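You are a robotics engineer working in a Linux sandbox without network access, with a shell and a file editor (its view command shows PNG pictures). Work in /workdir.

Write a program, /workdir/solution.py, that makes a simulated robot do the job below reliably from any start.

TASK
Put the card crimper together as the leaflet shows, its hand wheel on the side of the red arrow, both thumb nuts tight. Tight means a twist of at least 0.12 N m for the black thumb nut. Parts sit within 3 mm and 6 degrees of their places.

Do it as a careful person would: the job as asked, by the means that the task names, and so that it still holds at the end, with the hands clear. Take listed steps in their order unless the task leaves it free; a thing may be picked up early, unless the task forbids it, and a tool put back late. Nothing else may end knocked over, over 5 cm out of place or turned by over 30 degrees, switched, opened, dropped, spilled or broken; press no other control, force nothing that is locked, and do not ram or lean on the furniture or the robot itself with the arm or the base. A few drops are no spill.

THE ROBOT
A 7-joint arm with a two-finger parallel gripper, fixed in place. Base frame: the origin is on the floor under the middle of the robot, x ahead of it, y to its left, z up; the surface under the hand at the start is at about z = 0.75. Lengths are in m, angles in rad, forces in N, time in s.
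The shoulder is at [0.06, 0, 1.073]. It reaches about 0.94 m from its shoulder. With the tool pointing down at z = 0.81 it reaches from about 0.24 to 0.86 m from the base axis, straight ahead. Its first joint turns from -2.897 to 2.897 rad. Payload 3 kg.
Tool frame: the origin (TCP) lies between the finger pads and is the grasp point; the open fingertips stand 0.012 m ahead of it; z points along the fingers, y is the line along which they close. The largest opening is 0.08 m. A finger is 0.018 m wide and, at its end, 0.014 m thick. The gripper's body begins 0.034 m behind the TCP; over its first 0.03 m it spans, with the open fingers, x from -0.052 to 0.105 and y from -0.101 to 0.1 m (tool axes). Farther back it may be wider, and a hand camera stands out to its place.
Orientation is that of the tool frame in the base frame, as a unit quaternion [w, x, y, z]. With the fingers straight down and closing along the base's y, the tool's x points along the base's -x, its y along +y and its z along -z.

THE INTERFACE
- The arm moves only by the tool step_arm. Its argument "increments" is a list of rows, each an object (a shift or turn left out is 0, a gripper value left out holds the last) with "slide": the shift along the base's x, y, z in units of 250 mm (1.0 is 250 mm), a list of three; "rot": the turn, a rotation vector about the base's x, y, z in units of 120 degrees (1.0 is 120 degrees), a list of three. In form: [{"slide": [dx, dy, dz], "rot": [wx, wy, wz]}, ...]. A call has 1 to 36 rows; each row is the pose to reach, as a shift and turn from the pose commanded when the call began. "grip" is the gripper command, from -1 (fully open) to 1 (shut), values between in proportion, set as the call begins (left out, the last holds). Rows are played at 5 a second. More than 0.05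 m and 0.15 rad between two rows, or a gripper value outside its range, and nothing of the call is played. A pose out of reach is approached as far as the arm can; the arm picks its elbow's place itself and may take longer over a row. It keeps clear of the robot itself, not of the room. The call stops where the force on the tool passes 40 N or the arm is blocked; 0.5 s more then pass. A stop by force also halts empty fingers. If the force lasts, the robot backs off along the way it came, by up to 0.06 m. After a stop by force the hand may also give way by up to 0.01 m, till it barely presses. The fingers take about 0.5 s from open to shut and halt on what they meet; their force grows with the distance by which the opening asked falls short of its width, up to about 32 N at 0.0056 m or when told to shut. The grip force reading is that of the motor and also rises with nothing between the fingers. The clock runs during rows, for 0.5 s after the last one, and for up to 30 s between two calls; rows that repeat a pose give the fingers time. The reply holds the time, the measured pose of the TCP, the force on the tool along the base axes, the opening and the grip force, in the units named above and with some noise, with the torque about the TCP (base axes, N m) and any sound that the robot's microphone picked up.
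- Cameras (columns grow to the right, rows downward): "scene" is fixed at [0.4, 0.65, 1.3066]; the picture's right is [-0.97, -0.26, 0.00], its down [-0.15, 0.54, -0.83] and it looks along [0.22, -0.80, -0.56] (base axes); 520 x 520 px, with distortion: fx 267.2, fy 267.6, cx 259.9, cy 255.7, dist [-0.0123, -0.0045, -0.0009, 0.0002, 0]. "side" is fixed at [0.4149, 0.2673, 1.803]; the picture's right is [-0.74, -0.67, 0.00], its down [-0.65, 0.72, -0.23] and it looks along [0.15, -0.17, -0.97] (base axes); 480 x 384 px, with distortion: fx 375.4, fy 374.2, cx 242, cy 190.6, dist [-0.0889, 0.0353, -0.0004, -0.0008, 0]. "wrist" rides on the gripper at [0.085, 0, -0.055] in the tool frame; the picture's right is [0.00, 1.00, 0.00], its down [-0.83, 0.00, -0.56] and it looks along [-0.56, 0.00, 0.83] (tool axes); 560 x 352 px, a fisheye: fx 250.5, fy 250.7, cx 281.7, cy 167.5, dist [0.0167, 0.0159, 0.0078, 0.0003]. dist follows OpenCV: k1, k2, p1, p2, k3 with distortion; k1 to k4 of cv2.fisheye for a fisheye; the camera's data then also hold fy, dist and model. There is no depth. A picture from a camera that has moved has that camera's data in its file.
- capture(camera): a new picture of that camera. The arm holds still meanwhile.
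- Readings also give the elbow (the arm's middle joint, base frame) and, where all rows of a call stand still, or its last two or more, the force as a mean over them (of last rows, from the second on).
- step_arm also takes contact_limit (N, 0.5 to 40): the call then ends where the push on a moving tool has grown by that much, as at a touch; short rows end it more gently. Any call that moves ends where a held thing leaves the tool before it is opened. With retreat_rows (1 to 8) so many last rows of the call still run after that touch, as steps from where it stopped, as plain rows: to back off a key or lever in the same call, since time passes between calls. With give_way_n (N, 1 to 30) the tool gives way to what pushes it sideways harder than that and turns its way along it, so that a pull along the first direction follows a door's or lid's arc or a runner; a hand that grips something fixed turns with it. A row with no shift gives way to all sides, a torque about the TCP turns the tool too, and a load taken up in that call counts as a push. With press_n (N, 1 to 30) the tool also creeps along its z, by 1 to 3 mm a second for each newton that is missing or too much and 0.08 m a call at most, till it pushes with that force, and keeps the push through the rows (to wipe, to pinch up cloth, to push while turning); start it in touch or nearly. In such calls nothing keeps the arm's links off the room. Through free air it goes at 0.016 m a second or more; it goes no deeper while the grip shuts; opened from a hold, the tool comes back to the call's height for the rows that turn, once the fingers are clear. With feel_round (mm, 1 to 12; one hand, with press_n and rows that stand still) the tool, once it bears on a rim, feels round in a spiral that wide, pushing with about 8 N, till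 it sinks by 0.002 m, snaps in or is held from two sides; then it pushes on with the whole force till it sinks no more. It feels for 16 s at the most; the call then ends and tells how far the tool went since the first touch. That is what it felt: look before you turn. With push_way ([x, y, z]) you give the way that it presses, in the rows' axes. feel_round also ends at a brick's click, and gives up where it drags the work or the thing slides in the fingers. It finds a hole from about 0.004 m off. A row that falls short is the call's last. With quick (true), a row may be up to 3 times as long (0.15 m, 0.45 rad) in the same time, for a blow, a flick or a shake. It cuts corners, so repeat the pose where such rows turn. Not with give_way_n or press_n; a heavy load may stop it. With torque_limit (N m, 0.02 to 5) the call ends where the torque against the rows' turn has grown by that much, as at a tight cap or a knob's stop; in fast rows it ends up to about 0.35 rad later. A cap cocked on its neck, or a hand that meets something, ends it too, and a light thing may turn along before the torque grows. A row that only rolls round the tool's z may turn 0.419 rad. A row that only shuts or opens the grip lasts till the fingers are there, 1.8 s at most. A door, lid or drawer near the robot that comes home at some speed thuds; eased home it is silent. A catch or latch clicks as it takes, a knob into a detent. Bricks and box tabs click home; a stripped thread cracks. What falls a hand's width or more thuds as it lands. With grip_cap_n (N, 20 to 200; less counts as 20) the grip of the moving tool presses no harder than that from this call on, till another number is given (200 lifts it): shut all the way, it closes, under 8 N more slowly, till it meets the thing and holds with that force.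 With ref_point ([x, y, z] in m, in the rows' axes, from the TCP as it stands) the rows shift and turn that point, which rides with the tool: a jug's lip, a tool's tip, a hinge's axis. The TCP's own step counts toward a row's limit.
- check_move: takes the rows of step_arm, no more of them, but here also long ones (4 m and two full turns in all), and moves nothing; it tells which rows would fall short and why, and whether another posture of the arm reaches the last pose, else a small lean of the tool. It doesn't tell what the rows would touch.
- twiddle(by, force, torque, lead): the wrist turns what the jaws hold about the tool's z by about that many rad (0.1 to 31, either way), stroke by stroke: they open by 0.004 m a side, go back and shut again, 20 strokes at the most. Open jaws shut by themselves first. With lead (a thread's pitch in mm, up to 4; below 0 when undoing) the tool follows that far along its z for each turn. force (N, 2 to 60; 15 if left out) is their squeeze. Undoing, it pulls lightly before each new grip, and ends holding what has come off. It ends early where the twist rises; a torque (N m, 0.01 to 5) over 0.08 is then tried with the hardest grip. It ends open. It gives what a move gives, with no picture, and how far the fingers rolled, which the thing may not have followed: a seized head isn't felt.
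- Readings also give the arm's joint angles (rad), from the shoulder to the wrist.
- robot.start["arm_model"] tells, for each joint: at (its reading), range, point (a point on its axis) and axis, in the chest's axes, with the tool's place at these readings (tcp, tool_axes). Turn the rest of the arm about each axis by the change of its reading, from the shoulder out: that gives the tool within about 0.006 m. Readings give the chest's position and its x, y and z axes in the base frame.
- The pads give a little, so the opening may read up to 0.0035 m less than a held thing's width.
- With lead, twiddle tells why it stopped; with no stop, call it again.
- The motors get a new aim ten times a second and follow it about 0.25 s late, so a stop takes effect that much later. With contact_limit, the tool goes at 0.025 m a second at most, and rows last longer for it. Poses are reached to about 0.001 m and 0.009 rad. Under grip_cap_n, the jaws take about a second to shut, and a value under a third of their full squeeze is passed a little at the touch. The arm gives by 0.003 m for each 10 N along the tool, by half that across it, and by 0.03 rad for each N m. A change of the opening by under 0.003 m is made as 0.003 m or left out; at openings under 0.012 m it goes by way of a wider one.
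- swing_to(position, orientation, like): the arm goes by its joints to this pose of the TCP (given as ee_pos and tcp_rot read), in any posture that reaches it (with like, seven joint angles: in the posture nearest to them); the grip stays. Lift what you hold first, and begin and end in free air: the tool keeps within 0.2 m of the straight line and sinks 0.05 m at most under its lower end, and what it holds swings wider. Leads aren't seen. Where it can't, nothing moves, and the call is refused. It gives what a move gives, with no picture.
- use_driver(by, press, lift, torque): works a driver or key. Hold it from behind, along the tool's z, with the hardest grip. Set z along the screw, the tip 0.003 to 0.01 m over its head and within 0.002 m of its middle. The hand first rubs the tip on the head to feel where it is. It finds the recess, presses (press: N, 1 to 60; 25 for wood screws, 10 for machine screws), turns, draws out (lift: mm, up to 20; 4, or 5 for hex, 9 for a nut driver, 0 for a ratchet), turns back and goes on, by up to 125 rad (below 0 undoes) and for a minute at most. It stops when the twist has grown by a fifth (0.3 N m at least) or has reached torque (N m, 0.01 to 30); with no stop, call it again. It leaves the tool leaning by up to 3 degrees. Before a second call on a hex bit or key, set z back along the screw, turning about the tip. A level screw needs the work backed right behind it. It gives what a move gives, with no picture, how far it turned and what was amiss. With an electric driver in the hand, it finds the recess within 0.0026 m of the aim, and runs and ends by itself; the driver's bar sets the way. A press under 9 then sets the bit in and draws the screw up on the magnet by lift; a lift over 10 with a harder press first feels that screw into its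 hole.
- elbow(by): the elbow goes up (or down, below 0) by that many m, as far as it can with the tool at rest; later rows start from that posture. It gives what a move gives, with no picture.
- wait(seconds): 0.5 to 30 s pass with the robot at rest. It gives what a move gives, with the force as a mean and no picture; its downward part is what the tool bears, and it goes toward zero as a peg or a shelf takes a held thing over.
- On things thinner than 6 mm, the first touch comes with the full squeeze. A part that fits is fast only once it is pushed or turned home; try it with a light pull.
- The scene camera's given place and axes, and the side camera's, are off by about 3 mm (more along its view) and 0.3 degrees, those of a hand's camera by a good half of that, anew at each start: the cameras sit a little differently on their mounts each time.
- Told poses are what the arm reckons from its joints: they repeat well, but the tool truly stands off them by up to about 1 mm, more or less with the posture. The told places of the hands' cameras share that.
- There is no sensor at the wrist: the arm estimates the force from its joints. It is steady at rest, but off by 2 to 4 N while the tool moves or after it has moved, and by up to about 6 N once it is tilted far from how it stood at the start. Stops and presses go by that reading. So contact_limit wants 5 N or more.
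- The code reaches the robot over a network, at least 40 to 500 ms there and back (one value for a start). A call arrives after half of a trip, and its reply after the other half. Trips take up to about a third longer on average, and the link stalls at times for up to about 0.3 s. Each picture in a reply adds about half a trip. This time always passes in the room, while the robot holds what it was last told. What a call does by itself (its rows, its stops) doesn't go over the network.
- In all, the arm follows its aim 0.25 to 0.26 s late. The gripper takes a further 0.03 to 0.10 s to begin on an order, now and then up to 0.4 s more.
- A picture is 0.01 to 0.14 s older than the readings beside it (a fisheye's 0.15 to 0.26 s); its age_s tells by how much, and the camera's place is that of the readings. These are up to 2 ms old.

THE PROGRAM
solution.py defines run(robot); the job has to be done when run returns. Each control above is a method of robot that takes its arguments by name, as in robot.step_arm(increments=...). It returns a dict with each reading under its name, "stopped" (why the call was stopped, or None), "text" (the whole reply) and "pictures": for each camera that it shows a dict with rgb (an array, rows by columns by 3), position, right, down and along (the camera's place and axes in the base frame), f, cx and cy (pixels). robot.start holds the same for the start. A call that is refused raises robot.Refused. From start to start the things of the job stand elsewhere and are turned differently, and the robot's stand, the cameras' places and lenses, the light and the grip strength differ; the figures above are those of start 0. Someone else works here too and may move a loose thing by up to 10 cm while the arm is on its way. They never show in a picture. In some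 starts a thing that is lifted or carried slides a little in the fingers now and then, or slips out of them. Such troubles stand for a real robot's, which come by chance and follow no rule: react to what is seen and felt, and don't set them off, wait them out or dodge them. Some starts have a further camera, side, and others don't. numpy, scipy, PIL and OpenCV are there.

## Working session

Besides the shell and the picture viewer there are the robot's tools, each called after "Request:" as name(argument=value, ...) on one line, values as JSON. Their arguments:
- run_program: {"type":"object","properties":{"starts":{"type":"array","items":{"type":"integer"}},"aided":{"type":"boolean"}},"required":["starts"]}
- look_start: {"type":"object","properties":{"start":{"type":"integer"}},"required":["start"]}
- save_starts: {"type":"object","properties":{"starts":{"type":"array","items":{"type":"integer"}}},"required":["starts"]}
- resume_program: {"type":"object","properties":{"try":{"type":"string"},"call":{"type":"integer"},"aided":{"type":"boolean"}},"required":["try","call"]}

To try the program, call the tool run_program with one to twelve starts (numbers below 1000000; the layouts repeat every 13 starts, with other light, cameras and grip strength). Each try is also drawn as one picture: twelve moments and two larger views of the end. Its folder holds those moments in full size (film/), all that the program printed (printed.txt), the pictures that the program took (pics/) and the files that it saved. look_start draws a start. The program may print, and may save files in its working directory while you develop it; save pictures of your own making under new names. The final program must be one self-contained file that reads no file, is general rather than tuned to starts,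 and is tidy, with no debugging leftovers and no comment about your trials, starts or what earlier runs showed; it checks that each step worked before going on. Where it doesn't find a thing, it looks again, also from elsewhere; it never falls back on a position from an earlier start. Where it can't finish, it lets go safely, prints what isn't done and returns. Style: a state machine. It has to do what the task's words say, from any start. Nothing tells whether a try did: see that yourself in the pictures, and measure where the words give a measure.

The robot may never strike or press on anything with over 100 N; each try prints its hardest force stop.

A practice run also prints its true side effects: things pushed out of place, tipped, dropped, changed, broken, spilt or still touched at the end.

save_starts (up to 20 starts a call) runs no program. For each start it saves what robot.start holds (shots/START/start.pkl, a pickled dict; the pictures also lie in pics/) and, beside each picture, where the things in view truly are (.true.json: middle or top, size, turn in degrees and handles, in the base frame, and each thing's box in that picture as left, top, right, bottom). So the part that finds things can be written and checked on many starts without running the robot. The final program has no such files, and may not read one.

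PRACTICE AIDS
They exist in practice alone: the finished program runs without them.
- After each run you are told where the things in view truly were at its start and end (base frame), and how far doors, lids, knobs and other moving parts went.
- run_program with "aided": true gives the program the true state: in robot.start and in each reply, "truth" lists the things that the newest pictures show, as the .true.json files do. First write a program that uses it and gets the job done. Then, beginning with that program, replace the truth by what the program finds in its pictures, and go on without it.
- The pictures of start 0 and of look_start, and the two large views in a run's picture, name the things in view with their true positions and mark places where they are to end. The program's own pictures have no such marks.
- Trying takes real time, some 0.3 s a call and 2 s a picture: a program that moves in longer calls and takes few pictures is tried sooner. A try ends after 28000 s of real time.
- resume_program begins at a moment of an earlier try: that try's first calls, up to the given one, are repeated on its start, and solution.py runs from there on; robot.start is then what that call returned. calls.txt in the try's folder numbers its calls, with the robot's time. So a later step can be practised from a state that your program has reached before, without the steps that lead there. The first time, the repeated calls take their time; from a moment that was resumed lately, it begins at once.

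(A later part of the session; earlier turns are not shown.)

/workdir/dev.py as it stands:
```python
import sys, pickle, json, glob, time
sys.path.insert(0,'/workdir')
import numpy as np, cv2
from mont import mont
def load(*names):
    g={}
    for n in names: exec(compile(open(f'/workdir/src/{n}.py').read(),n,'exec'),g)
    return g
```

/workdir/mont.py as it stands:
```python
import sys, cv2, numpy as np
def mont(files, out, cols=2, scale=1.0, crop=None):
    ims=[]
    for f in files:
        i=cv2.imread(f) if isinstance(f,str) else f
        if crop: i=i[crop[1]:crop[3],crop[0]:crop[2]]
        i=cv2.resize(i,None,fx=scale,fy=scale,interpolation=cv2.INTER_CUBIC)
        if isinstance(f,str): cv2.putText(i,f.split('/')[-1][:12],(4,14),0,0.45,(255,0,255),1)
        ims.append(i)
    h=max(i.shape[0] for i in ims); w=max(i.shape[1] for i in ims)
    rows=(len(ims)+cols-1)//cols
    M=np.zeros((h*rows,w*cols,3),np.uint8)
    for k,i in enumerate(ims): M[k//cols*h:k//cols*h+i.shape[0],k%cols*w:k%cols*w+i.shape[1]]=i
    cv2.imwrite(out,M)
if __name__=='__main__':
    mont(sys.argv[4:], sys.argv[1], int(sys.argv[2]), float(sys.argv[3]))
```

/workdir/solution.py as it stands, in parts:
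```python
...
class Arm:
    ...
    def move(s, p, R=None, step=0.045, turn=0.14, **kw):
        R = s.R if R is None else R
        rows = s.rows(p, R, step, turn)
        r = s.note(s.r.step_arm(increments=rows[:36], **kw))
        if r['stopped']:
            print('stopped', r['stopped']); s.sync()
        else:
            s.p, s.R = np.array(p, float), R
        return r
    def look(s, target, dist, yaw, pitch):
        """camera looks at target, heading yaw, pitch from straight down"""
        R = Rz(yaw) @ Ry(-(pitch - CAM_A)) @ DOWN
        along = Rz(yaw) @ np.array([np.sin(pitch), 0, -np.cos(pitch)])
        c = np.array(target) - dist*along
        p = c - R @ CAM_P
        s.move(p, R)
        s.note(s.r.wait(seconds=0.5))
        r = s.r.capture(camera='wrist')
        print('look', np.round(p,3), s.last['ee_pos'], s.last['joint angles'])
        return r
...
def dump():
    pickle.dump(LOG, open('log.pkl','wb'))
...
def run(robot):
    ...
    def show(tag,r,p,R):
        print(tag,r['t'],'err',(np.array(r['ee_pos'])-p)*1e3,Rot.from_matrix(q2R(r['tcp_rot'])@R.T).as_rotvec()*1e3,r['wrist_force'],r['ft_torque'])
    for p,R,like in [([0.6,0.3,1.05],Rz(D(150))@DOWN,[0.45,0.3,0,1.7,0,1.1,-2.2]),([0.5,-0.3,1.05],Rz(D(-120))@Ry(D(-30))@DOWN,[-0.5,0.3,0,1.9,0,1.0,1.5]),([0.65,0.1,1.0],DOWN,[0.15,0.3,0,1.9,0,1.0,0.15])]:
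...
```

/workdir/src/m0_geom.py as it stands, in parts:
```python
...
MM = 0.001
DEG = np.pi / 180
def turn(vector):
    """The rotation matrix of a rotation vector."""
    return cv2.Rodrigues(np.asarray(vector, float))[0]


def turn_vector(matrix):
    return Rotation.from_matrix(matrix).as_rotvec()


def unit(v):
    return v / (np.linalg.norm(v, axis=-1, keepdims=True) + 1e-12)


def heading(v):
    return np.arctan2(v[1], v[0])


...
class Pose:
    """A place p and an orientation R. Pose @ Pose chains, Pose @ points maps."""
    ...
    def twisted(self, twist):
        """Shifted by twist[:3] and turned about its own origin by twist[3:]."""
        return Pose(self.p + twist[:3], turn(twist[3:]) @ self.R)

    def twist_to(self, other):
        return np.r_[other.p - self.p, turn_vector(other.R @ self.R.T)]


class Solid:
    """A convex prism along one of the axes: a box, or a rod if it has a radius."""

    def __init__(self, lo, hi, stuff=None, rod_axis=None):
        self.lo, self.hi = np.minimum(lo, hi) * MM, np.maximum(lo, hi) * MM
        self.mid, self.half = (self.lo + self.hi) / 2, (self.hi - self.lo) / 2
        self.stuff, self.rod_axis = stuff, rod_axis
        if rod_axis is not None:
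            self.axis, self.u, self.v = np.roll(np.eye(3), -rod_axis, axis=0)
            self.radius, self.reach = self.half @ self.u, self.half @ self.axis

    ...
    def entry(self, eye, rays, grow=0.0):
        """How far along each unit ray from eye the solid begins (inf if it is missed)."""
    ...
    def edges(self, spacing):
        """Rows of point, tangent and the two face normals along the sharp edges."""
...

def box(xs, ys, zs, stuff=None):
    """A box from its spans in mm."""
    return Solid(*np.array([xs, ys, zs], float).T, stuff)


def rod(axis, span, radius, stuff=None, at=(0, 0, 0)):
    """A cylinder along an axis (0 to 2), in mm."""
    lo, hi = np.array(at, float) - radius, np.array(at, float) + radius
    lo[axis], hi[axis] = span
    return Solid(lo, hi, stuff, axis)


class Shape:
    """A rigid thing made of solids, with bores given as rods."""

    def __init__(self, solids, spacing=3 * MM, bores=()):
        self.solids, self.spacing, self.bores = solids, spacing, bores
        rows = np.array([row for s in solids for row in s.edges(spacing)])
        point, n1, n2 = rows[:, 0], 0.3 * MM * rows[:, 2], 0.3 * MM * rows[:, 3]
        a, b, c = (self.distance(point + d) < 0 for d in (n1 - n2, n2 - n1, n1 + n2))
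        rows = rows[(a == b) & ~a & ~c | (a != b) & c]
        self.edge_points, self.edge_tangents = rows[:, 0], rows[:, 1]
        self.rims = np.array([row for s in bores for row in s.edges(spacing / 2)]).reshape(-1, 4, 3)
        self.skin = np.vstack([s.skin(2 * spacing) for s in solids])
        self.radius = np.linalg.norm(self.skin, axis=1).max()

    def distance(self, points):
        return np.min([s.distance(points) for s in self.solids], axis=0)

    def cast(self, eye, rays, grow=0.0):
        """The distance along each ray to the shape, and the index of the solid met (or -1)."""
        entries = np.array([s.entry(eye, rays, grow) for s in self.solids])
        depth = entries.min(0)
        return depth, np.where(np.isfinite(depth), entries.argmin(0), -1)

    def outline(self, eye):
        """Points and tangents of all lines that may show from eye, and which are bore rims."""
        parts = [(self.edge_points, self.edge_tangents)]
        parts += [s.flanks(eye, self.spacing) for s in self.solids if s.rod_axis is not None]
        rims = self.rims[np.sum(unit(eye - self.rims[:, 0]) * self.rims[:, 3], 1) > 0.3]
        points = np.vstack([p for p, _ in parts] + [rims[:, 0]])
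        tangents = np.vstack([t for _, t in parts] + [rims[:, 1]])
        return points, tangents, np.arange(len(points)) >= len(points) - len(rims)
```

```bash
cd /workdir; python3 - <<'EOF'
s=open('src/m0_geom.py').read()
s=s.replace('''    def __init__(self, lo, hi, stuff=None, rod_axis=None):
        self.lo, self.hi = np.minimum(lo, hi) * MM, np.maximum(lo, hi) * MM
        self.mid, self.half = (self.lo + self.hi) / 2, (self.hi - self.lo) / 2
        self.stuff, self.rod_axis = stuff, rod_axis
''','''    def __init__(self, lo, hi, stuff=None, bevel=0.0, rod_axis=None):
        self.mid, self.half = (hi + lo) / 2 * MM, np.abs(hi - lo) / 2 * MM
        self.stuff, self.bevel, self.rod_axis = stuff, bevel * MM, rod_axis
''')
s=s.replace('''def box(xs, ys, zs, stuff=None):
    """A box from its spans in mm."""
    return Solid(*np.array([xs, ys, zs], float).T, stuff)


def rod(axis, span, radius, stuff=None, at=(0, 0, 0)):''','''def box(xs, ys, zs, stuff=None, bevel=0.0):
    """A box from its spans in mm."""
    return Solid(*np.array([xs, ys, zs], float).T, stuff, bevel)


def rod(axis, span, radius, stuff=None, bevel=0.0, at=(0, 0, 0)):''')
s=s.replace("return Solid(lo, hi, stuff, axis)","return Solid(lo, hi, stuff, bevel, axis)")
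i=s.index('class Shape:')
s=s[:i]+'''class Shape:
    """A rigid thing made of solids, with its bores given as rods."""

    def __init__(self, solids, spacing=3 * MM, bores=()):
        self.solids, self.spacing = solids, spacing
        self.skin = np.vstack([s.skin(2 * spacing) for s in solids])
        self.radius = np.linalg.norm(self.skin, axis=1).max()
        rows = [s.edges(spacing) for s in solids]
        bevels = np.concatenate([[s.bevel] * len(r) for s, r in zip(solids, rows)])
        rows = np.vstack(rows)
        point, n1, n2 = rows[:, 0], 0.3 * MM * rows[:, 2], 0.3 * MM * rows[:, 3]
        a, b, c = (self.distance(point + d) < 0 for d in (n1 - n2, n2 - n1, n1 + n2))
        ridge, groove = ~a & ~b & ~c, (a != b) & c
        self.edges, self.bevels = rows[ridge | groove], (bevels * ridge)[ridge | groove]
        self.rims = np.array([row for s in bores for row in s.edges(spacing / 2)]).reshape(-1, 4, 3)

    def distance(self, points):
        return np.min([s.distance(points) for s in self.solids], axis=0)

    def cast(self, eye, rays, grow=0.0):
        """The distance along each ray to the shape, and the index of the solid met (or -1)."""
        entries = np.array([s.entry(eye, rays, grow) for s in self.solids])
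        depth = entries.min(0)
        return depth, np.where(np.isfinite(depth), entries.argmin(0), -1)

    def outline(self, eye):
        """The lines that show from eye: points, tangents, how far the bevels
        move them, and which of them are the rims of bores."""
        points, tangents, n1, n2 = self.edges.transpose(1, 0, 2)
        sight = eye - points
        side = unit(np.cross(sight, tangents))
        side *= np.sign(np.sum(side * (n1 + n2), 1))[:, None]
        grazing = np.sum(sight * n1, 1) * np.sum(sight * n2, 1) < 0
        bulge = np.where(grazing[:, None], side, unit(n1 + n2))
        insets = (bulge - n1 - n2) * self.bevels[:, None]
        flanks = [s.flanks(eye, self.spacing) for s in self.solids if s.rod_axis is not None]
        rims = self.rims[np.sum(unit(eye - self.rims[:, 0]) * self.rims[:, 3], 1) > 0.3]
        points = np.vstack([points] + [p for p, _ in flanks] + [rims[:, 0]])
        tangents = np.vstack([tangents] + [t for _, t in flanks] + [rims[:, 1]])
        insets = np.vstack([insets, np.zeros((len(points) - len(insets), 3))])
        is_rim = np.arange(len(points)) >= len(points) - len(rims)
        span = np.linalg.norm(points - eye, axis=1)
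        shown = self.cast(eye, (points - eye) / span[:, None], -0.15 * MM)[0] > span
        return points[shown], tangents[shown], insets[shown], is_rim[shown]
'''
open('src/m0_geom.py','w').write(s)
EOF
cat > src/m1_parts.py <<'EOF'


# ----------------------------------------------------------------------------
# The things of the job and the hand (spans in mm, each in its own axes)
# ----------------------------------------------------------------------------

TABLE_Z = 0.75
SIDES = (1, -1)
STUD_TOP = 141 * MM


def stud_place(side):
    return np.array([70, 19, 0]) * side * MM


def make_frame():
    """The origin is under the middle of the base; the red arrow is at the +x end."""
    solids = [box((-110, 110), (-55, 55), (0, 14), "green", 1.5)]
    for s in SIDES:
        xs = (62 * s, 78 * s)
        solids += [box(xs, (6.5 * k, 29 * k), (14, 102), "green", 0.6) for k in SIDES]
        solids += [box(xs, (-6.5, 6.5), (14, 38), "green"),
                   rod(2, (102, STUD_TOP / MM), 3, "steel", 1.0, stud_place(s) / MM)]
    return Shape(solids, 4 * MM)


def make_roller(with_wheel):
    solids = [rod(0, (-61, 61), 18, "steel"), rod(0, (-84, -61), 6, "steel", 0.6),
              rod(0, (61, 90 if with_wheel else 84), 6, "steel", 0.6)]
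    return Shape(solids + [rod(0, (90, 104), 24, "red", 1.5)] * with_wheel)


def make_cradle():
    posts = [box((x - 4, x + 4), (y - 13, y + 13), (8, 38), "wood")
             for x in (-70, 70) for y in (-42, 42)]
    return Shape([box((-107.5, 107.5), (-80, 80), (0, 8), "wood")] + posts, 6 * MM)


FRAME = make_frame()
WHEEL_ROLLER, PLAIN_ROLLER = make_roller(True), make_roller(False)
BLOCK = Shape([box((-8.6, 8.6), (-6, 6), (-15, 15), "brass", 0.5)]
              + [box((8.6 * s, 11.6 * s), (-9.4, 9.4), (-1.5, 15), "brass", 0.5) for s in SIDES],
              1.5 * MM)
BRIDGE = Shape([box((-88, 88), (-28, 28), (-5, 5), "green", 0.5)], 3 * MM,
               [rod(2, (-5, 5), 3.45, at=stud_place(s) / MM) for s in SIDES])
NUT = Shape([rod(2, (-3.5, 8.5), 13.55, "black"), rod(2, (-8.5, -3.5), 8, "black")], 1.5 * MM,
            [rod(2, (-8.5, 8.5), 3)])
BOARD = Shape([box((-107.5, 107.5), (-80, 80), (0, 8), "wood")], 6 * MM)
CRADLE = make_cradle()
LEAFLET = Shape([box((-210, 210), (-160, 160), (-3, 0))], 10 * MM)

CAMERA_MOUNT = Pose((0.085, 0, -0.055),
                    np.array([[0, 1, 0], [-0.8266, 0, -0.5629], [-0.5629, 0, 0.8266]]).T)
HAND_BODY = [box((-23, 23), (-103, 103), (-50, -34)), box((-32, 32), (-104, 104), (-102, -46)),
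             box((-52, -30), (-19, 19), (-82, -42)), box((30, 80), (-7, 7), (-95, -64)),
             box((72, 103), (-16, 16), (-87, -46)), box((100, 114), (-16, 16), (-82, -56)),
             box((-45, 45), (-95, 45), (-145, -100)), rod(2, (-260, -145), 48)]
HAND_BODY_SKIN = np.vstack([s.skin(6 * MM) for s in HAND_BODY[:6]]
                           + [s.skin(14 * MM) for s in HAND_BODY[6:]])
FINGER = [((-9, 9), (0, 14), (-10, 12)), ((-10.5, 10.5), (6, 22), (-20, -7)),
          ((-10.5, 10.5), (11, 29), (-34, -14))]


def fingers(gap):
    return [box(xs, (np.array(ys) + gap / 2 / MM) * s, zs) for xs, ys, zs in FINGER for s in SIDES]


@functools.lru_cache(maxsize=None)
def finger_skin(gap):
    return np.vstack([s.skin(3 * MM) for s in fingers(gap)])


class Thing:
    """Something on the table: its kind, its shape and where it was last seen."""

    def __init__(self, kind, shape, pose):
        self.kind, self.shape, self.pose = kind, shape, pose


class Relief:
    """A height map of things over the table, to test what a move from above would touch."""

    def __init__(self, things, centre, half, cell):
        self.cell, self.corner = cell, np.array(centre[:2]) - half
        count = int(2 * half / cell)
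        self.height = np.full((count, count), TABLE_Z, np.float32)
        self.widened = {}
        for thing in things:
            cells = self.cells(thing.pose @ thing.shape.skin)
            (i0, j0), (i1, j1) = cells.min(0), cells.max(0) + 1
            ij = np.stack(np.mgrid[i0:i1, j0:j1], -1)
            eye = thing.pose.p + 50 * Z
            rays = unit(np.dstack([self.corner + (ij + 0.5) * cell,
                                   np.full(ij.shape[:2], thing.pose.p[2])]) - eye)
            depth = thing.shape.cast(thing.pose.inv @ eye, rays @ thing.pose.R, cell / 2)[0]
            patch = self.height[i0:i1, j0:j1]
            np.maximum(patch, eye[2] + depth * rays[..., 2] - cell / 2, out=patch)

    def cells(self, points):
        return np.clip((points[..., :2] - self.corner) / self.cell, 0, len(self.height) - 1).astype(int)

    def headroom(self, points, margin):
        """How far the points can sink before one comes within margin of anything."""
        reach = int(round(margin / self.cell))
        if reach not in self.widened:
            disc = cv2.getStructuringElement(cv2.MORPH_ELLIPSE, (2 * reach + 1,) * 2)
            self.widened[reach] = cv2.dilate(self.height, disc)
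        ij = self.cells(points)
        return np.min(points[..., 2] - self.widened[reach][ij[..., 0], ij[..., 1]]) - margin
EOF
sed -i '1s/^/import functools\n/' src/m0_geom.py
cat > src/m3_arm.py <<'EOF'


# ----------------------------------------------------------------------------
# The arm
# ----------------------------------------------------------------------------

DOWN = np.diag([-1.0, 1.0, -1.0])
WIDE_OPEN = 80 * MM


class Trouble(Exception):
    """A step did not go as planned."""


def tool_axes(yaw, pitch=0.0):
    """Fingers down, the camera looking toward yaw; a positive pitch raises the camera."""
    return turn(yaw * Z) @ turn(pitch * Y) @ DOWN


class Kinematics:
    """The arm's joints, for many postures at once."""

    def __init__(self, start):
        model = start["arm_model"]
        chest = Pose(start["chest position"], np.array(start["chest axes"]).T)
        self.zero, self.range = np.array(model["at"]), np.array(model["range"])
        self.points, self.axes = chest @ model["point"], np.array(model["axis"]) @ chest.R.T
        self.tool = chest @ Pose(model["tcp"], np.array(model["tool_axes"]).T)
        self.shoulder = self.points[0]

    def forward(self, q):
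        """The tool's places and orientations, and each joint's point and axis."""
        R, p = np.tile(np.eye(3), (len(q), 1, 1)), np.zeros((len(q), 3))
        points, axes = [], []
        for k, (point, axis) in enumerate(zip(self.points, self.axes)):
            points.append(R @ point + p)
            axes.append(R @ axis)
            R = R @ Rotation.from_rotvec(np.outer(q[:, k] - self.zero[k], unit(axis))).as_matrix()
            p = points[-1] - R @ point
        return R @ self.tool.p + p, R @ self.tool.R, np.stack(points, 1), np.stack(axes, 1)

    def solve(self, poses):
        """Elbow-up postures for tool poses, and the strain of each (inf if out of reach)."""
        p, R = np.array([t.p for t in poses]), np.array([t.R for t in poses])
        bearing = np.arctan2(p[:, 1] - self.shoulder[1], p[:, 0] - self.shoulder[0])
        yaw = np.arctan2(R[:, 1, 0] + R[:, 0, 1], R[:, 0, 0] - R[:, 1, 1]) + np.pi
        lo, hi = self.range.T
        middle = (lo[6] + hi[6]) / 2
        q = np.tile([0, 0.4, 0, 1.9, 0, 1.0, 0], (len(p), 1))
        q[:, 0], q[:, 6] = bearing, (bearing - yaw - middle + np.pi) % (2 * np.pi) - np.pi + middle
        free = [0, 1, 3, 4, 5, 6]
        for _ in range(30):
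            at, axes_at, points, axes = self.forward(q)
            spin = Rotation.from_matrix(R @ axes_at.transpose(0, 2, 1)).as_rotvec()
            miss = np.hstack([p - at, 0.2 * spin])
            J = np.concatenate([np.cross(axes, at[:, None] - points), 0.2 * axes], 2)[:, free]
            step = np.linalg.solve(J @ J.transpose(0, 2, 1) + 2e-4 * np.eye(6), J @ miss[..., None])
            q[:, free] += np.clip(step[..., 0], -0.4, 0.4)
            q = np.clip(q, lo + 0.1, hi - 0.1)
            q[:, 3] = np.maximum(q[:, 3], 0.62)
        slack = np.minimum(q - lo, hi - q)
        strain = (np.sum(np.maximum(0.6 - slack, 0) ** 2, 1) * 6 + 0.3 * q[:, 4] ** 2
                  + 4 * np.maximum(1.1 - q[:, 3], 0) ** 2)
        return q, np.where(np.linalg.norm(miss, axis=1) < 1.5 * MM, strain, np.inf)

    def skin(self, q):
        """Points on the underside of the forearm and the wrist."""
        points = self.forward(q[None])[2][0]
        line = np.vstack([np.linspace(points[3], points[4], 16), np.linspace(points[4], points[6], 5)])
        around = unit(np.array([d for d in itertools.product((-1, 0, 1), (-1, 0, 1), (-1, 0)) if any(d)]))
        return (line[:, None] + 0.065 * around).reshape(-1, 3)


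class Arm:
    """Moves by measured poses, and keeps the newest readings."""

    def __init__(self, robot):
        self.robot, self.reading = robot, robot.start
        self.kinematics = Kinematics(robot.start)

    @property
    def pose(self):
        w, x, y, z = self.reading["tcp_rot"]
        return Pose(self.reading["ee_pos"], Rotation.from_quat([x, y, z, w]).as_matrix())

    @property
    def gap(self):
        return self.reading["finger_gap"]

    @property
    def joints(self):
        return np.array(self.reading["joint angles"])

    @property
    def force(self):
        return np.array(self.reading["wrist_force"])

    def call(self, control, **arguments):
        """Runs a control and returns why it stopped, if it did."""
        self.reading = getattr(self.robot, control)(**arguments)
        return self.reading["stopped"]

    def play(self, poses, **options):
        """Plays poses as rows, each taken as a shift and turn from the measured pose."""
        start = self.pose
        twists = [start.twist_to(pose) for pose in poses]
        rows = [{"slide": (t[:3] / 0.25).tolist(), "rot": (t[3:] / (120 * DEG)).tolist()} for t in twists]
        return self.call("step_arm", increments=rows, **options)

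    def line(self, target, stride=0.02, **options):
        """A straight move in rows of at most stride."""
        start = self.pose
        twist = start.twist_to(target)
        count = np.ceil(max(np.linalg.norm(twist[:3]) / stride, np.linalg.norm(twist[3:]) / 0.1, 1))
        shares = np.linspace(0, 1, int(min(count, 36)) + 1)[1:]
        return self.play([start.twisted(twist * s) for s in shares], **options)

    def follow(self, path, pace=1.0):
        """Follows a dense path with a soft start and end; a stop is a Trouble."""
        steps = [a.twist_to(b) for a, b in zip(path, path[1:])]
        effort = [max(np.linalg.norm(t[:3]) / 0.045, np.linalg.norm(t[3:]) / 0.13) / pace for t in steps]
        marks = np.r_[0, np.cumsum(effort)]
        ramp = np.arange(1, int(np.ceil(marks[-1])) + 4)
        speed = np.minimum(np.minimum(ramp, ramp[::-1]) / 3, 1)
        rows = []
        for mark in np.cumsum(speed) / speed.sum() * marks[-1]:
            k = min(np.searchsorted(marks, mark, "right"), len(steps)) - 1
            rows.append(path[k].twisted(steps[k] * (mark - marks[k]) / (effort[k] + 1e-9)))
        while rows:
            turned = [np.linalg.norm(self.pose.twist_to(row)[3:]) > 2.8 for row in rows[:36]]
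            count = turned.index(True) if any(turned) else len(turned)
            stopped = self.play(rows[:count])
            if stopped:
                raise Trouble(stopped)
            rows = rows[count:]
            if rows and np.linalg.norm(self.pose.twist_to(rows[0]) * [20, 20, 20, 7, 7, 7]) > 1:
                return self.follow([self.pose] + rows, pace)

    def grip(self, gap, **options):
        """Opens or shuts the fingers to gap with the tool at rest."""
        return self.play([self.pose] * 3, grip=float(np.clip(1 - 2 * gap / WIDE_OPEN, -1, 1)), **options)

    def route(self, target, relief, load=None):
        """A path to target that rises only as far as it must to pass over everything."""
        start = self.pose
        (goal,), (strain,) = self.kinematics.solve([target])
        if not np.isfinite(strain):
            raise Trouble("the pose is out of reach")
        swing = np.abs(goal - self.joints).max()
        shares = np.linspace(0, 1, 3 + int(max(swing / 0.08, np.linalg.norm(target.p - start.p) / 0.012)))
        (begin,), _ = self.kinematics.solve([start])
        if abs(begin[6] - self.joints[6]) > 2.5:
            begin = self.joints
        turns = self.kinematics.forward(begin + shares[:, None] * (goal - begin))[1]
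        misses = turn_vector(start.R @ turns[0].T), turn_vector(target.R @ turns[-1].T)
        turns = [turn((1 - s) * misses[0] + s * misses[1]) @ R for s, R in zip(shares, turns)]
        hub = self.kinematics.shoulder
        ends = np.array([[heading(t.p - hub), np.hypot(*(t.p - hub)[:2]), t.p[2]] for t in (start, target)])
        bearing, radius, height = (ends[0] + shares[:, None] * (ends[1] - ends[0])).T
        places = np.c_[hub[0] + radius * np.cos(bearing), hub[1] + radius * np.sin(bearing), height]
        skin = np.vstack([HAND_BODY_SKIN, finger_skin(round(self.gap, 3))] + ([] if load is None else [load]))
        needed = np.array([p[2] - relief.headroom(Pose(p, R) @ skin, 14 * MM) for p, R in zip(places, turns)])
        top = int(np.argmax(needed))
        needed = np.r_[np.maximum.accumulate(needed[:top]), np.maximum.accumulate(needed[top:][::-1])[::-1]]
        travel = np.linalg.norm(np.diff(places[:, :2], axis=0), axis=1).sum() * shares
        ramps = np.max(needed[None] - np.maximum(np.abs(travel[:, None] - travel[None]) - 0.015, 0), axis=1)
        places[:, 2] = np.maximum(height, ramps)
        return [start] + [Pose(p, R) for p, R in zip(places, turns)] + [target]

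    def tidy_elbow(self):
        """Brings a drifted elbow back up, where it leaves the arm most reach."""
        if abs(self.joints[2]) > 0.5:
            self.call("elbow", by=0.3)
EOF
cat > src/dev_log.py <<'EOF'


import pickle as _pickle, time as _time, zlib as _zlib
class LogRobot:
    def __init__(s, robot):
        s.r=robot; s.Refused=robot.Refused; s.start=dict(robot.start); s.log=[]; s.last=robot.start; s.n=0
        if 'arm_model' not in s.start: s.start['arm_model']=ARM_MODEL
    def __getattr__(s,name):
        f=getattr(s.r,name)
        def g(**kw):
            r=f(**kw); s.n+=1
            if name=='capture':
                p=dict(r['pictures'][kw['camera']]); p['png']=cv2.imencode('.png',p.pop('rgb'))[1]
                s.log.append(dict(pic=p,reading={k:v for k,v in s.last.items() if k not in('pictures','truth')},truth=r.get('truth'),tag=TAG[0],n=s.n))
            elif 'ee_pos' in r:
                s.last=r
                if r['stopped'] or name in('twiddle','elbow') or 'press_n' in kw or 'sound' in r['text']: print('   [%d %s]'%(s.n,name),r['stopped'],{k:v for k,v in r.items() if k not in('pictures','truth','text','stopped','elbow','chest position','chest axes','tcp_rot')})
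            return r
        return g
    def save(s): _pickle.dump(dict(log=s.log,start={k:v for k,v in s.start.items() if k!='pictures'}),open('log.pkl','wb'))
TAG=[None]
ARM_MODEL={'at': [-0.02356, -0.50475, -0.01972, 2.73703, -0.01169, 0.90897, -0.03368], 'range': [[-2.86234, 2.86234], [-1.72788, 1.72788], [-2.86234, 2.86234], [0.10472, 3.03687], [-2.86234, 2.86234], [-0.57596, 3.12414], [-3.64774, 2.07694]], 'point': [[0.06, 0.0, 0.0], [0.06, 0.0, 0.0], [-0.0928, 0.0036, 0.2766], [-0.0206, 0.0003, 0.3165], [0.3328, -0.0125, 0.1457], [0.3328, -0.0125, 0.1457], [0.4208, -0.0154, 0.0387]], 'axis': [[0.0, 0.0, 1.0], [0.0235, 0.9997, 0.0], [-0.4835, 0.0114, 0.8753], [0.0407, 0.9991, 0.0095], [0.7887, -0.0263, -0.6143], [0.0336, 0.9994, 0.0004], [0.0004, 0.0003, -1.0]], 'tcp': [0.4209, -0.0154, -0.0613], 'tool_axes': [[-1.0, -0.0001, -0.0004], [-0.0001, 1.0, 0.0003], [0.0004, 0.0003, -1.0]]}
np.set_printoptions(precision=4,suppress=True,linewidth=200)
EOF
cat > src/dev_collect.py <<'EOF'

def run(robot):
    robot=LogRobot(robot)
    try: collect(robot)
    finally: robot.save()
def collect(robot):
    arm=Arm(robot); hub=arm.kinematics.shoulder
    seen={}
    def shot(tag):
        TAG[0]=tag
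        r=robot.capture(camera='wrist')
        for t in r['truth']:
            k=[k for k in seen if k[0]==t['name'] and ('nut' not in k[0] and 'block' not in k[0] or np.linalg.norm(np.array(seen[k]['centre'])-t['centre'])<0.01)]
            seen[k[0] if k else (t['name'],len(seen))]=t
    flat=Relief([],(0.3,0),1.0,0.004)
    bs=[-60,-30,0,30,60,85]
    if heading(arm.pose.p-hub)>0.2: bs=bs[::-1]
    for b in bs:
        b*=DEG
        T=Pose(hub*[1,1,0]+[0.52*np.cos(b),0.52*np.sin(b),1.06],tool_axes(b,14*DEG))
        arm.follow(arm.route(T,flat)); shot('survey')
    def get(n): return [t for t in seen.values() if t['name']==n]
    things=[]
    f=get('crimper frame')[0]; F=Pose(f['centre'][:2]+[0.75],turn(Z*f['yaw']*DEG)); things.append(Thing('frame',FRAME,F))
    for t in get('crimper leaflet'):
        things.append(Thing('leaflet',LEAFLET,Pose(t['centre'],turn(Z*t['yaw']*DEG)@turn(X*55*DEG))))
    for t in seen.values():
        if t['name'] not in('crimper frame','crimper leaflet'):
            s=np.array(t.get('size',[.2,.2,.07]))*500; s[2]+=8
            things.append(Thing('x',Shape([box((-s[0],s[0]),(-s[1],s[1]),(-s[2],s[2]))],0.01),Pose(t['centre'],turn(Z*t.get('yaw',0)*DEG))))
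    print([k[0] for k in seen])
    relief=Relief(things,(0.3,0),1.0,0.004)
    skin=np.vstack([HAND_BODY_SKIN,finger_skin(0.08)])
    def look(P,dist,dyaw,pitch,tag):
        P=np.array(P); b=heading(P-hub)
        for extra in (0,0.03,0.06,0.1):
          for dp in (0,-10,-20,-30):
            R=tool_axes(b+dyaw*DEG,(pitch+dp)*DEG); C=R@CAMERA_MOUNT.R
            T=Pose(P-(dist+extra)*C[:,2],C)@CAMERA_MOUNT.inv
            if relief.headroom(T@skin,0.012)>0 and arm.kinematics.solve([T])[1][0]<2:
                arm.follow(arm.route(T,relief)); arm.tidy_elbow(); shot(tag)
                print(tag,(arm.pose.p-T.p)*1e3,arm.joints,arm.kinematics.solve([T])[0][0]); return
        print('no view',tag)
    for dy,p in ((-85,5),(0,20),(90,-5),(165,10)): look(F.p+[0,0,0.06],0.24,dy,p,'frame')
    for n in ('hand wheel roller','plain roller','crimper bridge'):
        for t in get(n):
            for dy,p in ((35,5),(-35,5)): look(t['centre'],0.22,dy,p,n)
    for n in ('brass pressure block','black thumb nut'):
        for t in get(n):
            for dy,p in ((45,0),(-45,0)): look(t['centre'],0.16,dy,p,n)
EOF
cat > build.sh <<'EOF'
#!/bin/bash
cd /workdir; for n in "$@"; do cat src/$n.py; done > solution.py; python3 -c "import runpy; runpy.run_path('solution.py')"
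EOF
chmod +x build.sh; ./build.sh m0_geom m1_parts m3_arm dev_log dev_collect
python3 -c "
from dev import *
g=load('m0_geom','m1_parts','m3_arm','dev_log'); globals().update(g)
d=pickle.load(open('shots/0/start.pkl','rb')); K=Kinematics(d)
L=pickle.load(open('runs/007_start3/log.pkl','rb'))
p=K.forward(np.array([e['j'] for e in L]))[0]; print(np.abs(p-[e['ee'] for e in L]).max(0))
t=time.time(); print(K.solve([Pose([r,0,0.785],tool_axes(y*DEG,pt*DEG)) for r,y,pt in [(0.5,0,0),(0.5,90,0),(0.5,200,0),(0.5,-110,0),(0.85,0,0),(0.87,0,0),(0.94,0,-20),(0.94,0,-30),(0.65,180,-50),(0.65,0,50),(0.65,0,-50)]]),time.time()-t)
print(tool_axes(0,0.5)@CAMERA_MOUNT.p)
"
```

```text
[0.0013 0.0016 0.0012]
(array([[-0.0003,  0.3295,  0.    ,  2.5715,  0.0001,  0.2406,  0.    ],
       [-0.0005,  0.3296,  0.    ,  2.5714,  0.0001,  0.2407, -1.571 ],
       [-0.0004,  0.3297,  0.    ,  2.5711,  0.0001,  0.2409, -3.4907],
       [-0.0002,  0.3297,  0.    ,  2.5712,  0.0001,  0.2408,  1.9199],
       [-0.0004,  1.2233,  0.    ,  0.8456, -0.0001,  1.0728,  0.0001],
       [-0.0004,  1.4195,  0.    ,  0.62  , -0.0001,  1.2412,  0.0001],
       [-0.0004,  1.3858,  0.    ,  0.62  , -0.0002,  0.7943,  0.0001],
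       [-0.0004,  1.4361,  0.    ,  0.6392, -0.0002,  0.5428,  0.0001],
       [-0.0005,  1.1704,  0.    ,  0.9622, -0.0001,  1.8818, -3.1415],
       [-0.0004,  1.1697,  0.    ,  0.9632, -0.    ,  1.8815,  0.0002],
       [-0.0003,  0.7623,  0.    ,  2.379 , -0.    , -0.476 ,  0.    ]]), array([0.1088, 0.1086, 1.2855, 1.2856, 0.3136,    inf,    inf, 1.4448, 0.1396, 0.0854,    inf])) 0.020323514938354492
[-0.0482  0.      0.089 ]
```

Request:
run_program(starts=[0,5], aided=true)

```text
start 0: the program ran to its end; ended at 89 s after 49 calls; force stops 0; side effects: none; picture: runs/009_start0/film.png
truly, at the start (base frame, m): crimper frame middle [0.638, 0.068, 0.82], turned -9.0 degrees; hand wheel roller middle [0.758, 0.336, 0.785], turned -99.0 degrees; plain roller middle [0.619, 0.357, 0.774], turned -10.0 degrees; brass pressure block middle [0.685, -0.277, 0.773], turned 71.0 degrees; brass pressure block middle [0.723, -0.125, 0.773], turned -106.0 degrees; crimper bridge middle [0.778, -0.213, 0.771], turned -92.0 degrees; black thumb nut middle [0.626, -0.221, 0.758], turned 98.0 degrees; black thumb nut middle [0.659, -0.055, 0.758], turned -74.0 degrees
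truly, at the end (base frame, m): crimper frame middle [0.638, 0.068, 0.82], turned -9.0 degrees; hand wheel roller middle [0.758, 0.336, 0.785], turned -99.0 degrees; plain roller middle [0.619, 0.357, 0.774], turned -10.0 degrees; brass pressure block middle [0.685, -0.277, 0.773], turned 71.0 degrees; brass pressure block middle [0.723, -0.125, 0.773], turned -106.0 degrees; crimper bridge middle [0.778, -0.213, 0.771], turned -92.0 degrees; black thumb nut middle [0.626, -0.221, 0.758], turned 98.0 degrees; black thumb nut middle [0.659, -0.055, 0.758], turned -74.0 degrees; bridge board middle [0.738, -0.211, 0.758], turned -92.0 degrees; crimper leaflet middle [0.929, 0.185, 0.883], turned -91.0 degrees; roller cradle middle [0.717, 0.344, 0.769], turned -99.0 degrees
308 -0.4607] [ 0.007  0.426  0.126  1.728 -0.049  1.339  0.028] [ 0.1167  0.4242  0.      1.724  -0.0001  1.3425  0.    ]
frame [-0.0979  0.8627 -0.5664] [-0.305  0.278  0.309  2.053  0.005  0.841 -1.695] [-0.0091  0.2634  0.      2.0543  0.1165  0.8383 -1.7753]
frame [ 0.5274 -0.481   0.2038] [-0.337  0.264  0.457  2.11  -0.258  0.642 -2.707] [ 0.1123  0.2343  0.      2.1181 -0.076   0.6217 -2.8262]
hand wheel roller [-0.6853  0.0928 -0.0465] [ 0.353  0.885  0.143  1.115 -0.175  1.23  -0.539] [ 0.4388  0.8757  0.      1.1239 -0.0542  1.2136 -0.5995]
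hand wheel roller [ 0.4621  0.1406 -0.4465] [0.459 0.881 0.    1.115 0.052 1.218 0.6  ] [0.4576 0.8759 0.     1.1236 0.054  1.2137 0.5996]
plain roller [-0.0595 -0.0656  0.6535] [ 0.363  0.517  0.213  1.784 -0.19   0.93  -0.513] [ 0.5543  0.5069  0.      1.7886 -0.0643  0.918  -0.5837]
plain roller [0.1996 0.0285 0.0535] [0.524 0.508 0.066 1.789 0.024 0.915 0.609] [0.5816 0.507  0.     1.7885 0.0641 0.9181 0.5837]
crimper bridge [-0.6004  0.3572 -0.2465] [-0.251  0.78  -0.066  1.332  0.     1.1   -0.62 ] [-0.2993  0.7818  0.      1.3265 -0.0569  1.1051 -0.594 ]
crimper bridge [ 0.0899 -0.7244  0.0535] [-0.12   0.796 -0.222  1.323  0.23   1.117  0.503] [-0.2783  0.782   0.      1.3263  0.0567  1.1051  0.594 ]
brass pressure block [ 0.0146  0.6195 -0.1492] [-0.386  0.675 -0.04   1.672  0.03   0.803 -0.805] [-0.4229  0.6715  0.      1.6803 -0.0001  0.7898 -0.7907]
brass pressure block [0.3195 0.0854 0.1508] [-0.127  0.707 -0.328  1.665  0.281  0.824  0.635] [-0.4123  0.6717  0.      1.6801 -0.0001  0.7899  0.7907]
brass pressure block [-0.8268  0.3499 -0.9492] [-0.208  0.646  0.017  1.728 -0.01   0.764 -0.792] [-0.1921  0.6473  0.      1.7237 -0.0001  0.7707 -0.7908]
brass pressure block [ 0.9499 -0.6732  1.0508] [ 0.058  0.67  -0.271  1.712  0.239  0.792  0.649] [-0.1814  0.6474  0.      1.7235 -0.0001  0.7708  0.7908]
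black thumb nut [ 0.128   0.4295 -0.9492] [-0.344  0.513 -0.035  2.016  0.042  0.611 -0.822] [-0.3786  0.5121  0.      2.0135 -0.0001  0.6161 -0.7914]
black thumb nut [ 0.2295 -0.428   0.2508] [-0.047  0.541 -0.323  2.005  0.286  0.637  0.597] [-0.3667  0.5122  0.      2.0133 -0.0001  0.6162  0.7914]
black thumb nut [-0.3153  0.1321  0.1508] [-0.154  0.497  0.058  2.044 -0.054  0.599 -0.75 ] [-0.098   0.4985  0.      2.0378 -0.0001  0.6054 -0.7915]
black thumb nut [-0.3679  0.2153 -1.0492] [ 0.134  0.511 -0.22   2.037  0.202  0.609  0.649] [-0.0859  0.4986  0.      2.0376 -0.0001  0.6055  0.7914]

start 5: the program ran to its end; ended at 92 s after 48 calls; force stops 0; side effects: none; picture: runs/009_start5/film.png
truly, at the start (base frame, m): crimper frame middle [0.476, 0.608, 0.82], turned 62.0 degrees; hand wheel roller middle [0.318, 0.842, 0.785], turned -67.0 degrees; plain roller middle [0.223, 0.786, 0.776], turned -100.0 degrees; brass pressure block middle [0.579, 0.337, 0.762], turned 40.0 degrees; brass pressure block middle [0.596, 0.424, 0.773], turned -137.0 degrees; crimper bridge middle [0.656, 0.486, 0.771], turned -45.0 degrees; black thumb nut middle [0.56, 0.498, 0.766], turned -164.0 degrees; black thumb nut middle [0.661, 0.385, 0.766], turned 79.0 degrees
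truly, at the end (base frame, m): crimper frame middle [0.476, 0.608, 0.82], turned 62.0 degrees; hand wheel roller middle [0.318, 0.842, 0.785], turned -67.0 degrees; plain roller middle [0.223, 0.786, 0.776], turned -100.0 degrees; brass pressure block middle [0.579, 0.337, 0.762], turned 40.0 degrees; brass pressure block middle [0.62, 0.408, 0.773], turned -134.0 degrees; crimper bridge middle [0.656, 0.486, 0.771], turned -45.0 degrees; black thumb nut middle [0.56, 0.498, 0.766], turned -164.0 degrees; black thumb nut middle [0.661, 0.385, 0.766], turned 79.0 degrees; bridge board middle [0.628, 0.458, 0.758], turned -45.0 degrees; crimper leaflet middle [0.642, 0.803, 0.883], turned -44.0 degrees
 [ 0.0937 -0.2399 -0.2962] [ 0.944  0.745  0.037  1.218 -0.021  1.353  0.007] [ 0.9707  0.7465  0.      1.2153  0.      1.3543 -0.0001]
frame [ 0.0082 -0.2688 -0.7664] [ 0.656  0.749  0.295  1.311 -0.122  1.112 -1.614] [ 0.867   0.7326  0.      1.2996  0.0965  1.1202 -1.7171]
frame [ 0.2585 -0.0031  0.1038] [ 0.625  0.744  0.471  1.381 -0.449  0.946 -2.648] [ 0.9706  0.685   0.      1.3986 -0.0578  0.89   -2.8474]
hand wheel roller [-0.5928  0.3055  0.4262] [ 1.054  1.038  0.257  0.981 -0.065  0.935 -0.681] [ 1.1958  1.0258  0.      0.9747  0.2041  0.947  -0.7919]
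hand wheel roller [ 0.1513 -0.0324 -0.1738] [ 1.408  1.033 -0.106  0.965 -0.091  0.953  0.747] [ 1.3511  1.0254  0.      0.9755 -0.204   0.9466  0.7918]
plain roller [ 0.7803 -0.5254  0.3535] [ 1.279  1.063  0.164  0.822 -0.194  1.339 -0.56 ] [ 1.3581  1.0619  0.      0.8144 -0.052   1.3367 -0.6053]
plain roller [-0.9904  0.5398 -0.1465] [1.353 1.059 0.052 0.82  0.003 1.332 0.621] [1.3746 1.0614 0.     0.8153 0.0521 1.3363 0.6051]
crimper bridge [ 0.1239 -0.2199  0.0535] [ 0.7    0.871 -0.04   1.168 -0.023  1.18  -0.611] [ 0.6744  0.866   0.      1.1784 -0.0551  1.1687 -0.5973]
crimper bridge [ 0.4504 -0.2792  0.0535] [ 0.808  0.869 -0.175  1.185  0.197  1.169  0.529] [0.6938 0.8657 0.     1.1789 0.0551 1.1685 0.5971]
brass pressure block [-0.449   0.043   0.2508] [ 0.579  0.529 -0.009  1.97   0.005  0.642 -0.792] [ 0.5701  0.5302  0.      1.9681 -0.      0.6433 -0.7913]
brass pressure block [-0.157  -0.051  -1.0492] [ 0.876  0.559 -0.302  1.958  0.264  0.668  0.618] [ 0.5817  0.53    0.      1.9684 -0.      0.6431  0.7911]
brass pressure block [-0.0144  0.3194 -0.0492] [ 0.646  0.67   0.021  1.684 -0.012  0.784 -0.789] [ 0.664   0.6717  0.      1.6805  0.      0.7893 -0.7907]
brass pressure block [ 0.4194 -0.0856  0.7508] [ 0.892  0.691 -0.25   1.67   0.22   0.813  0.663] [0.6745 0.6715 0.     1.6809 0.     0.7892 0.7906]
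black thumb nut [0.2369 0.2908 0.1019] [ 0.593  0.691  0.171  1.728  0.038  0.613 -0.883] [ 0.7489  0.6827  0.      1.724   0.2182  0.6265 -0.99  ]
black thumb nut [-0.8465 -0.1101 -0.4492] [ 0.955  0.759 -0.199  1.566  0.188  0.836  0.689] [0.7885 0.7473 0.     1.5653 0.     0.829  0.7904]
black thumb nut [0.4814 0.3364 0.3508] [ 0.546  0.773  0.023  1.518 -0.014  0.85  -0.789] [ 0.5647  0.7718  0.      1.5209  0.      0.8489 -0.7905]
black thumb nut [-0.4636 -0.6814 -0.8492] [ 0.801  0.796 -0.281  1.515  0.258  0.871  0.654] [0.5748 0.7716 0.     1.5213 0.     0.8487 0.7904]
```

```bash
cd /workdir; sed -i 's/                print(tag,(arm.pose.p-T.p).*; return/                return/; /print(\[k\[0\] for k in seen\])/d' src/dev_collect.py; ./build.sh m0_geom m1_parts m3_arm dev_log dev_collect
```

```text
(no output)
```

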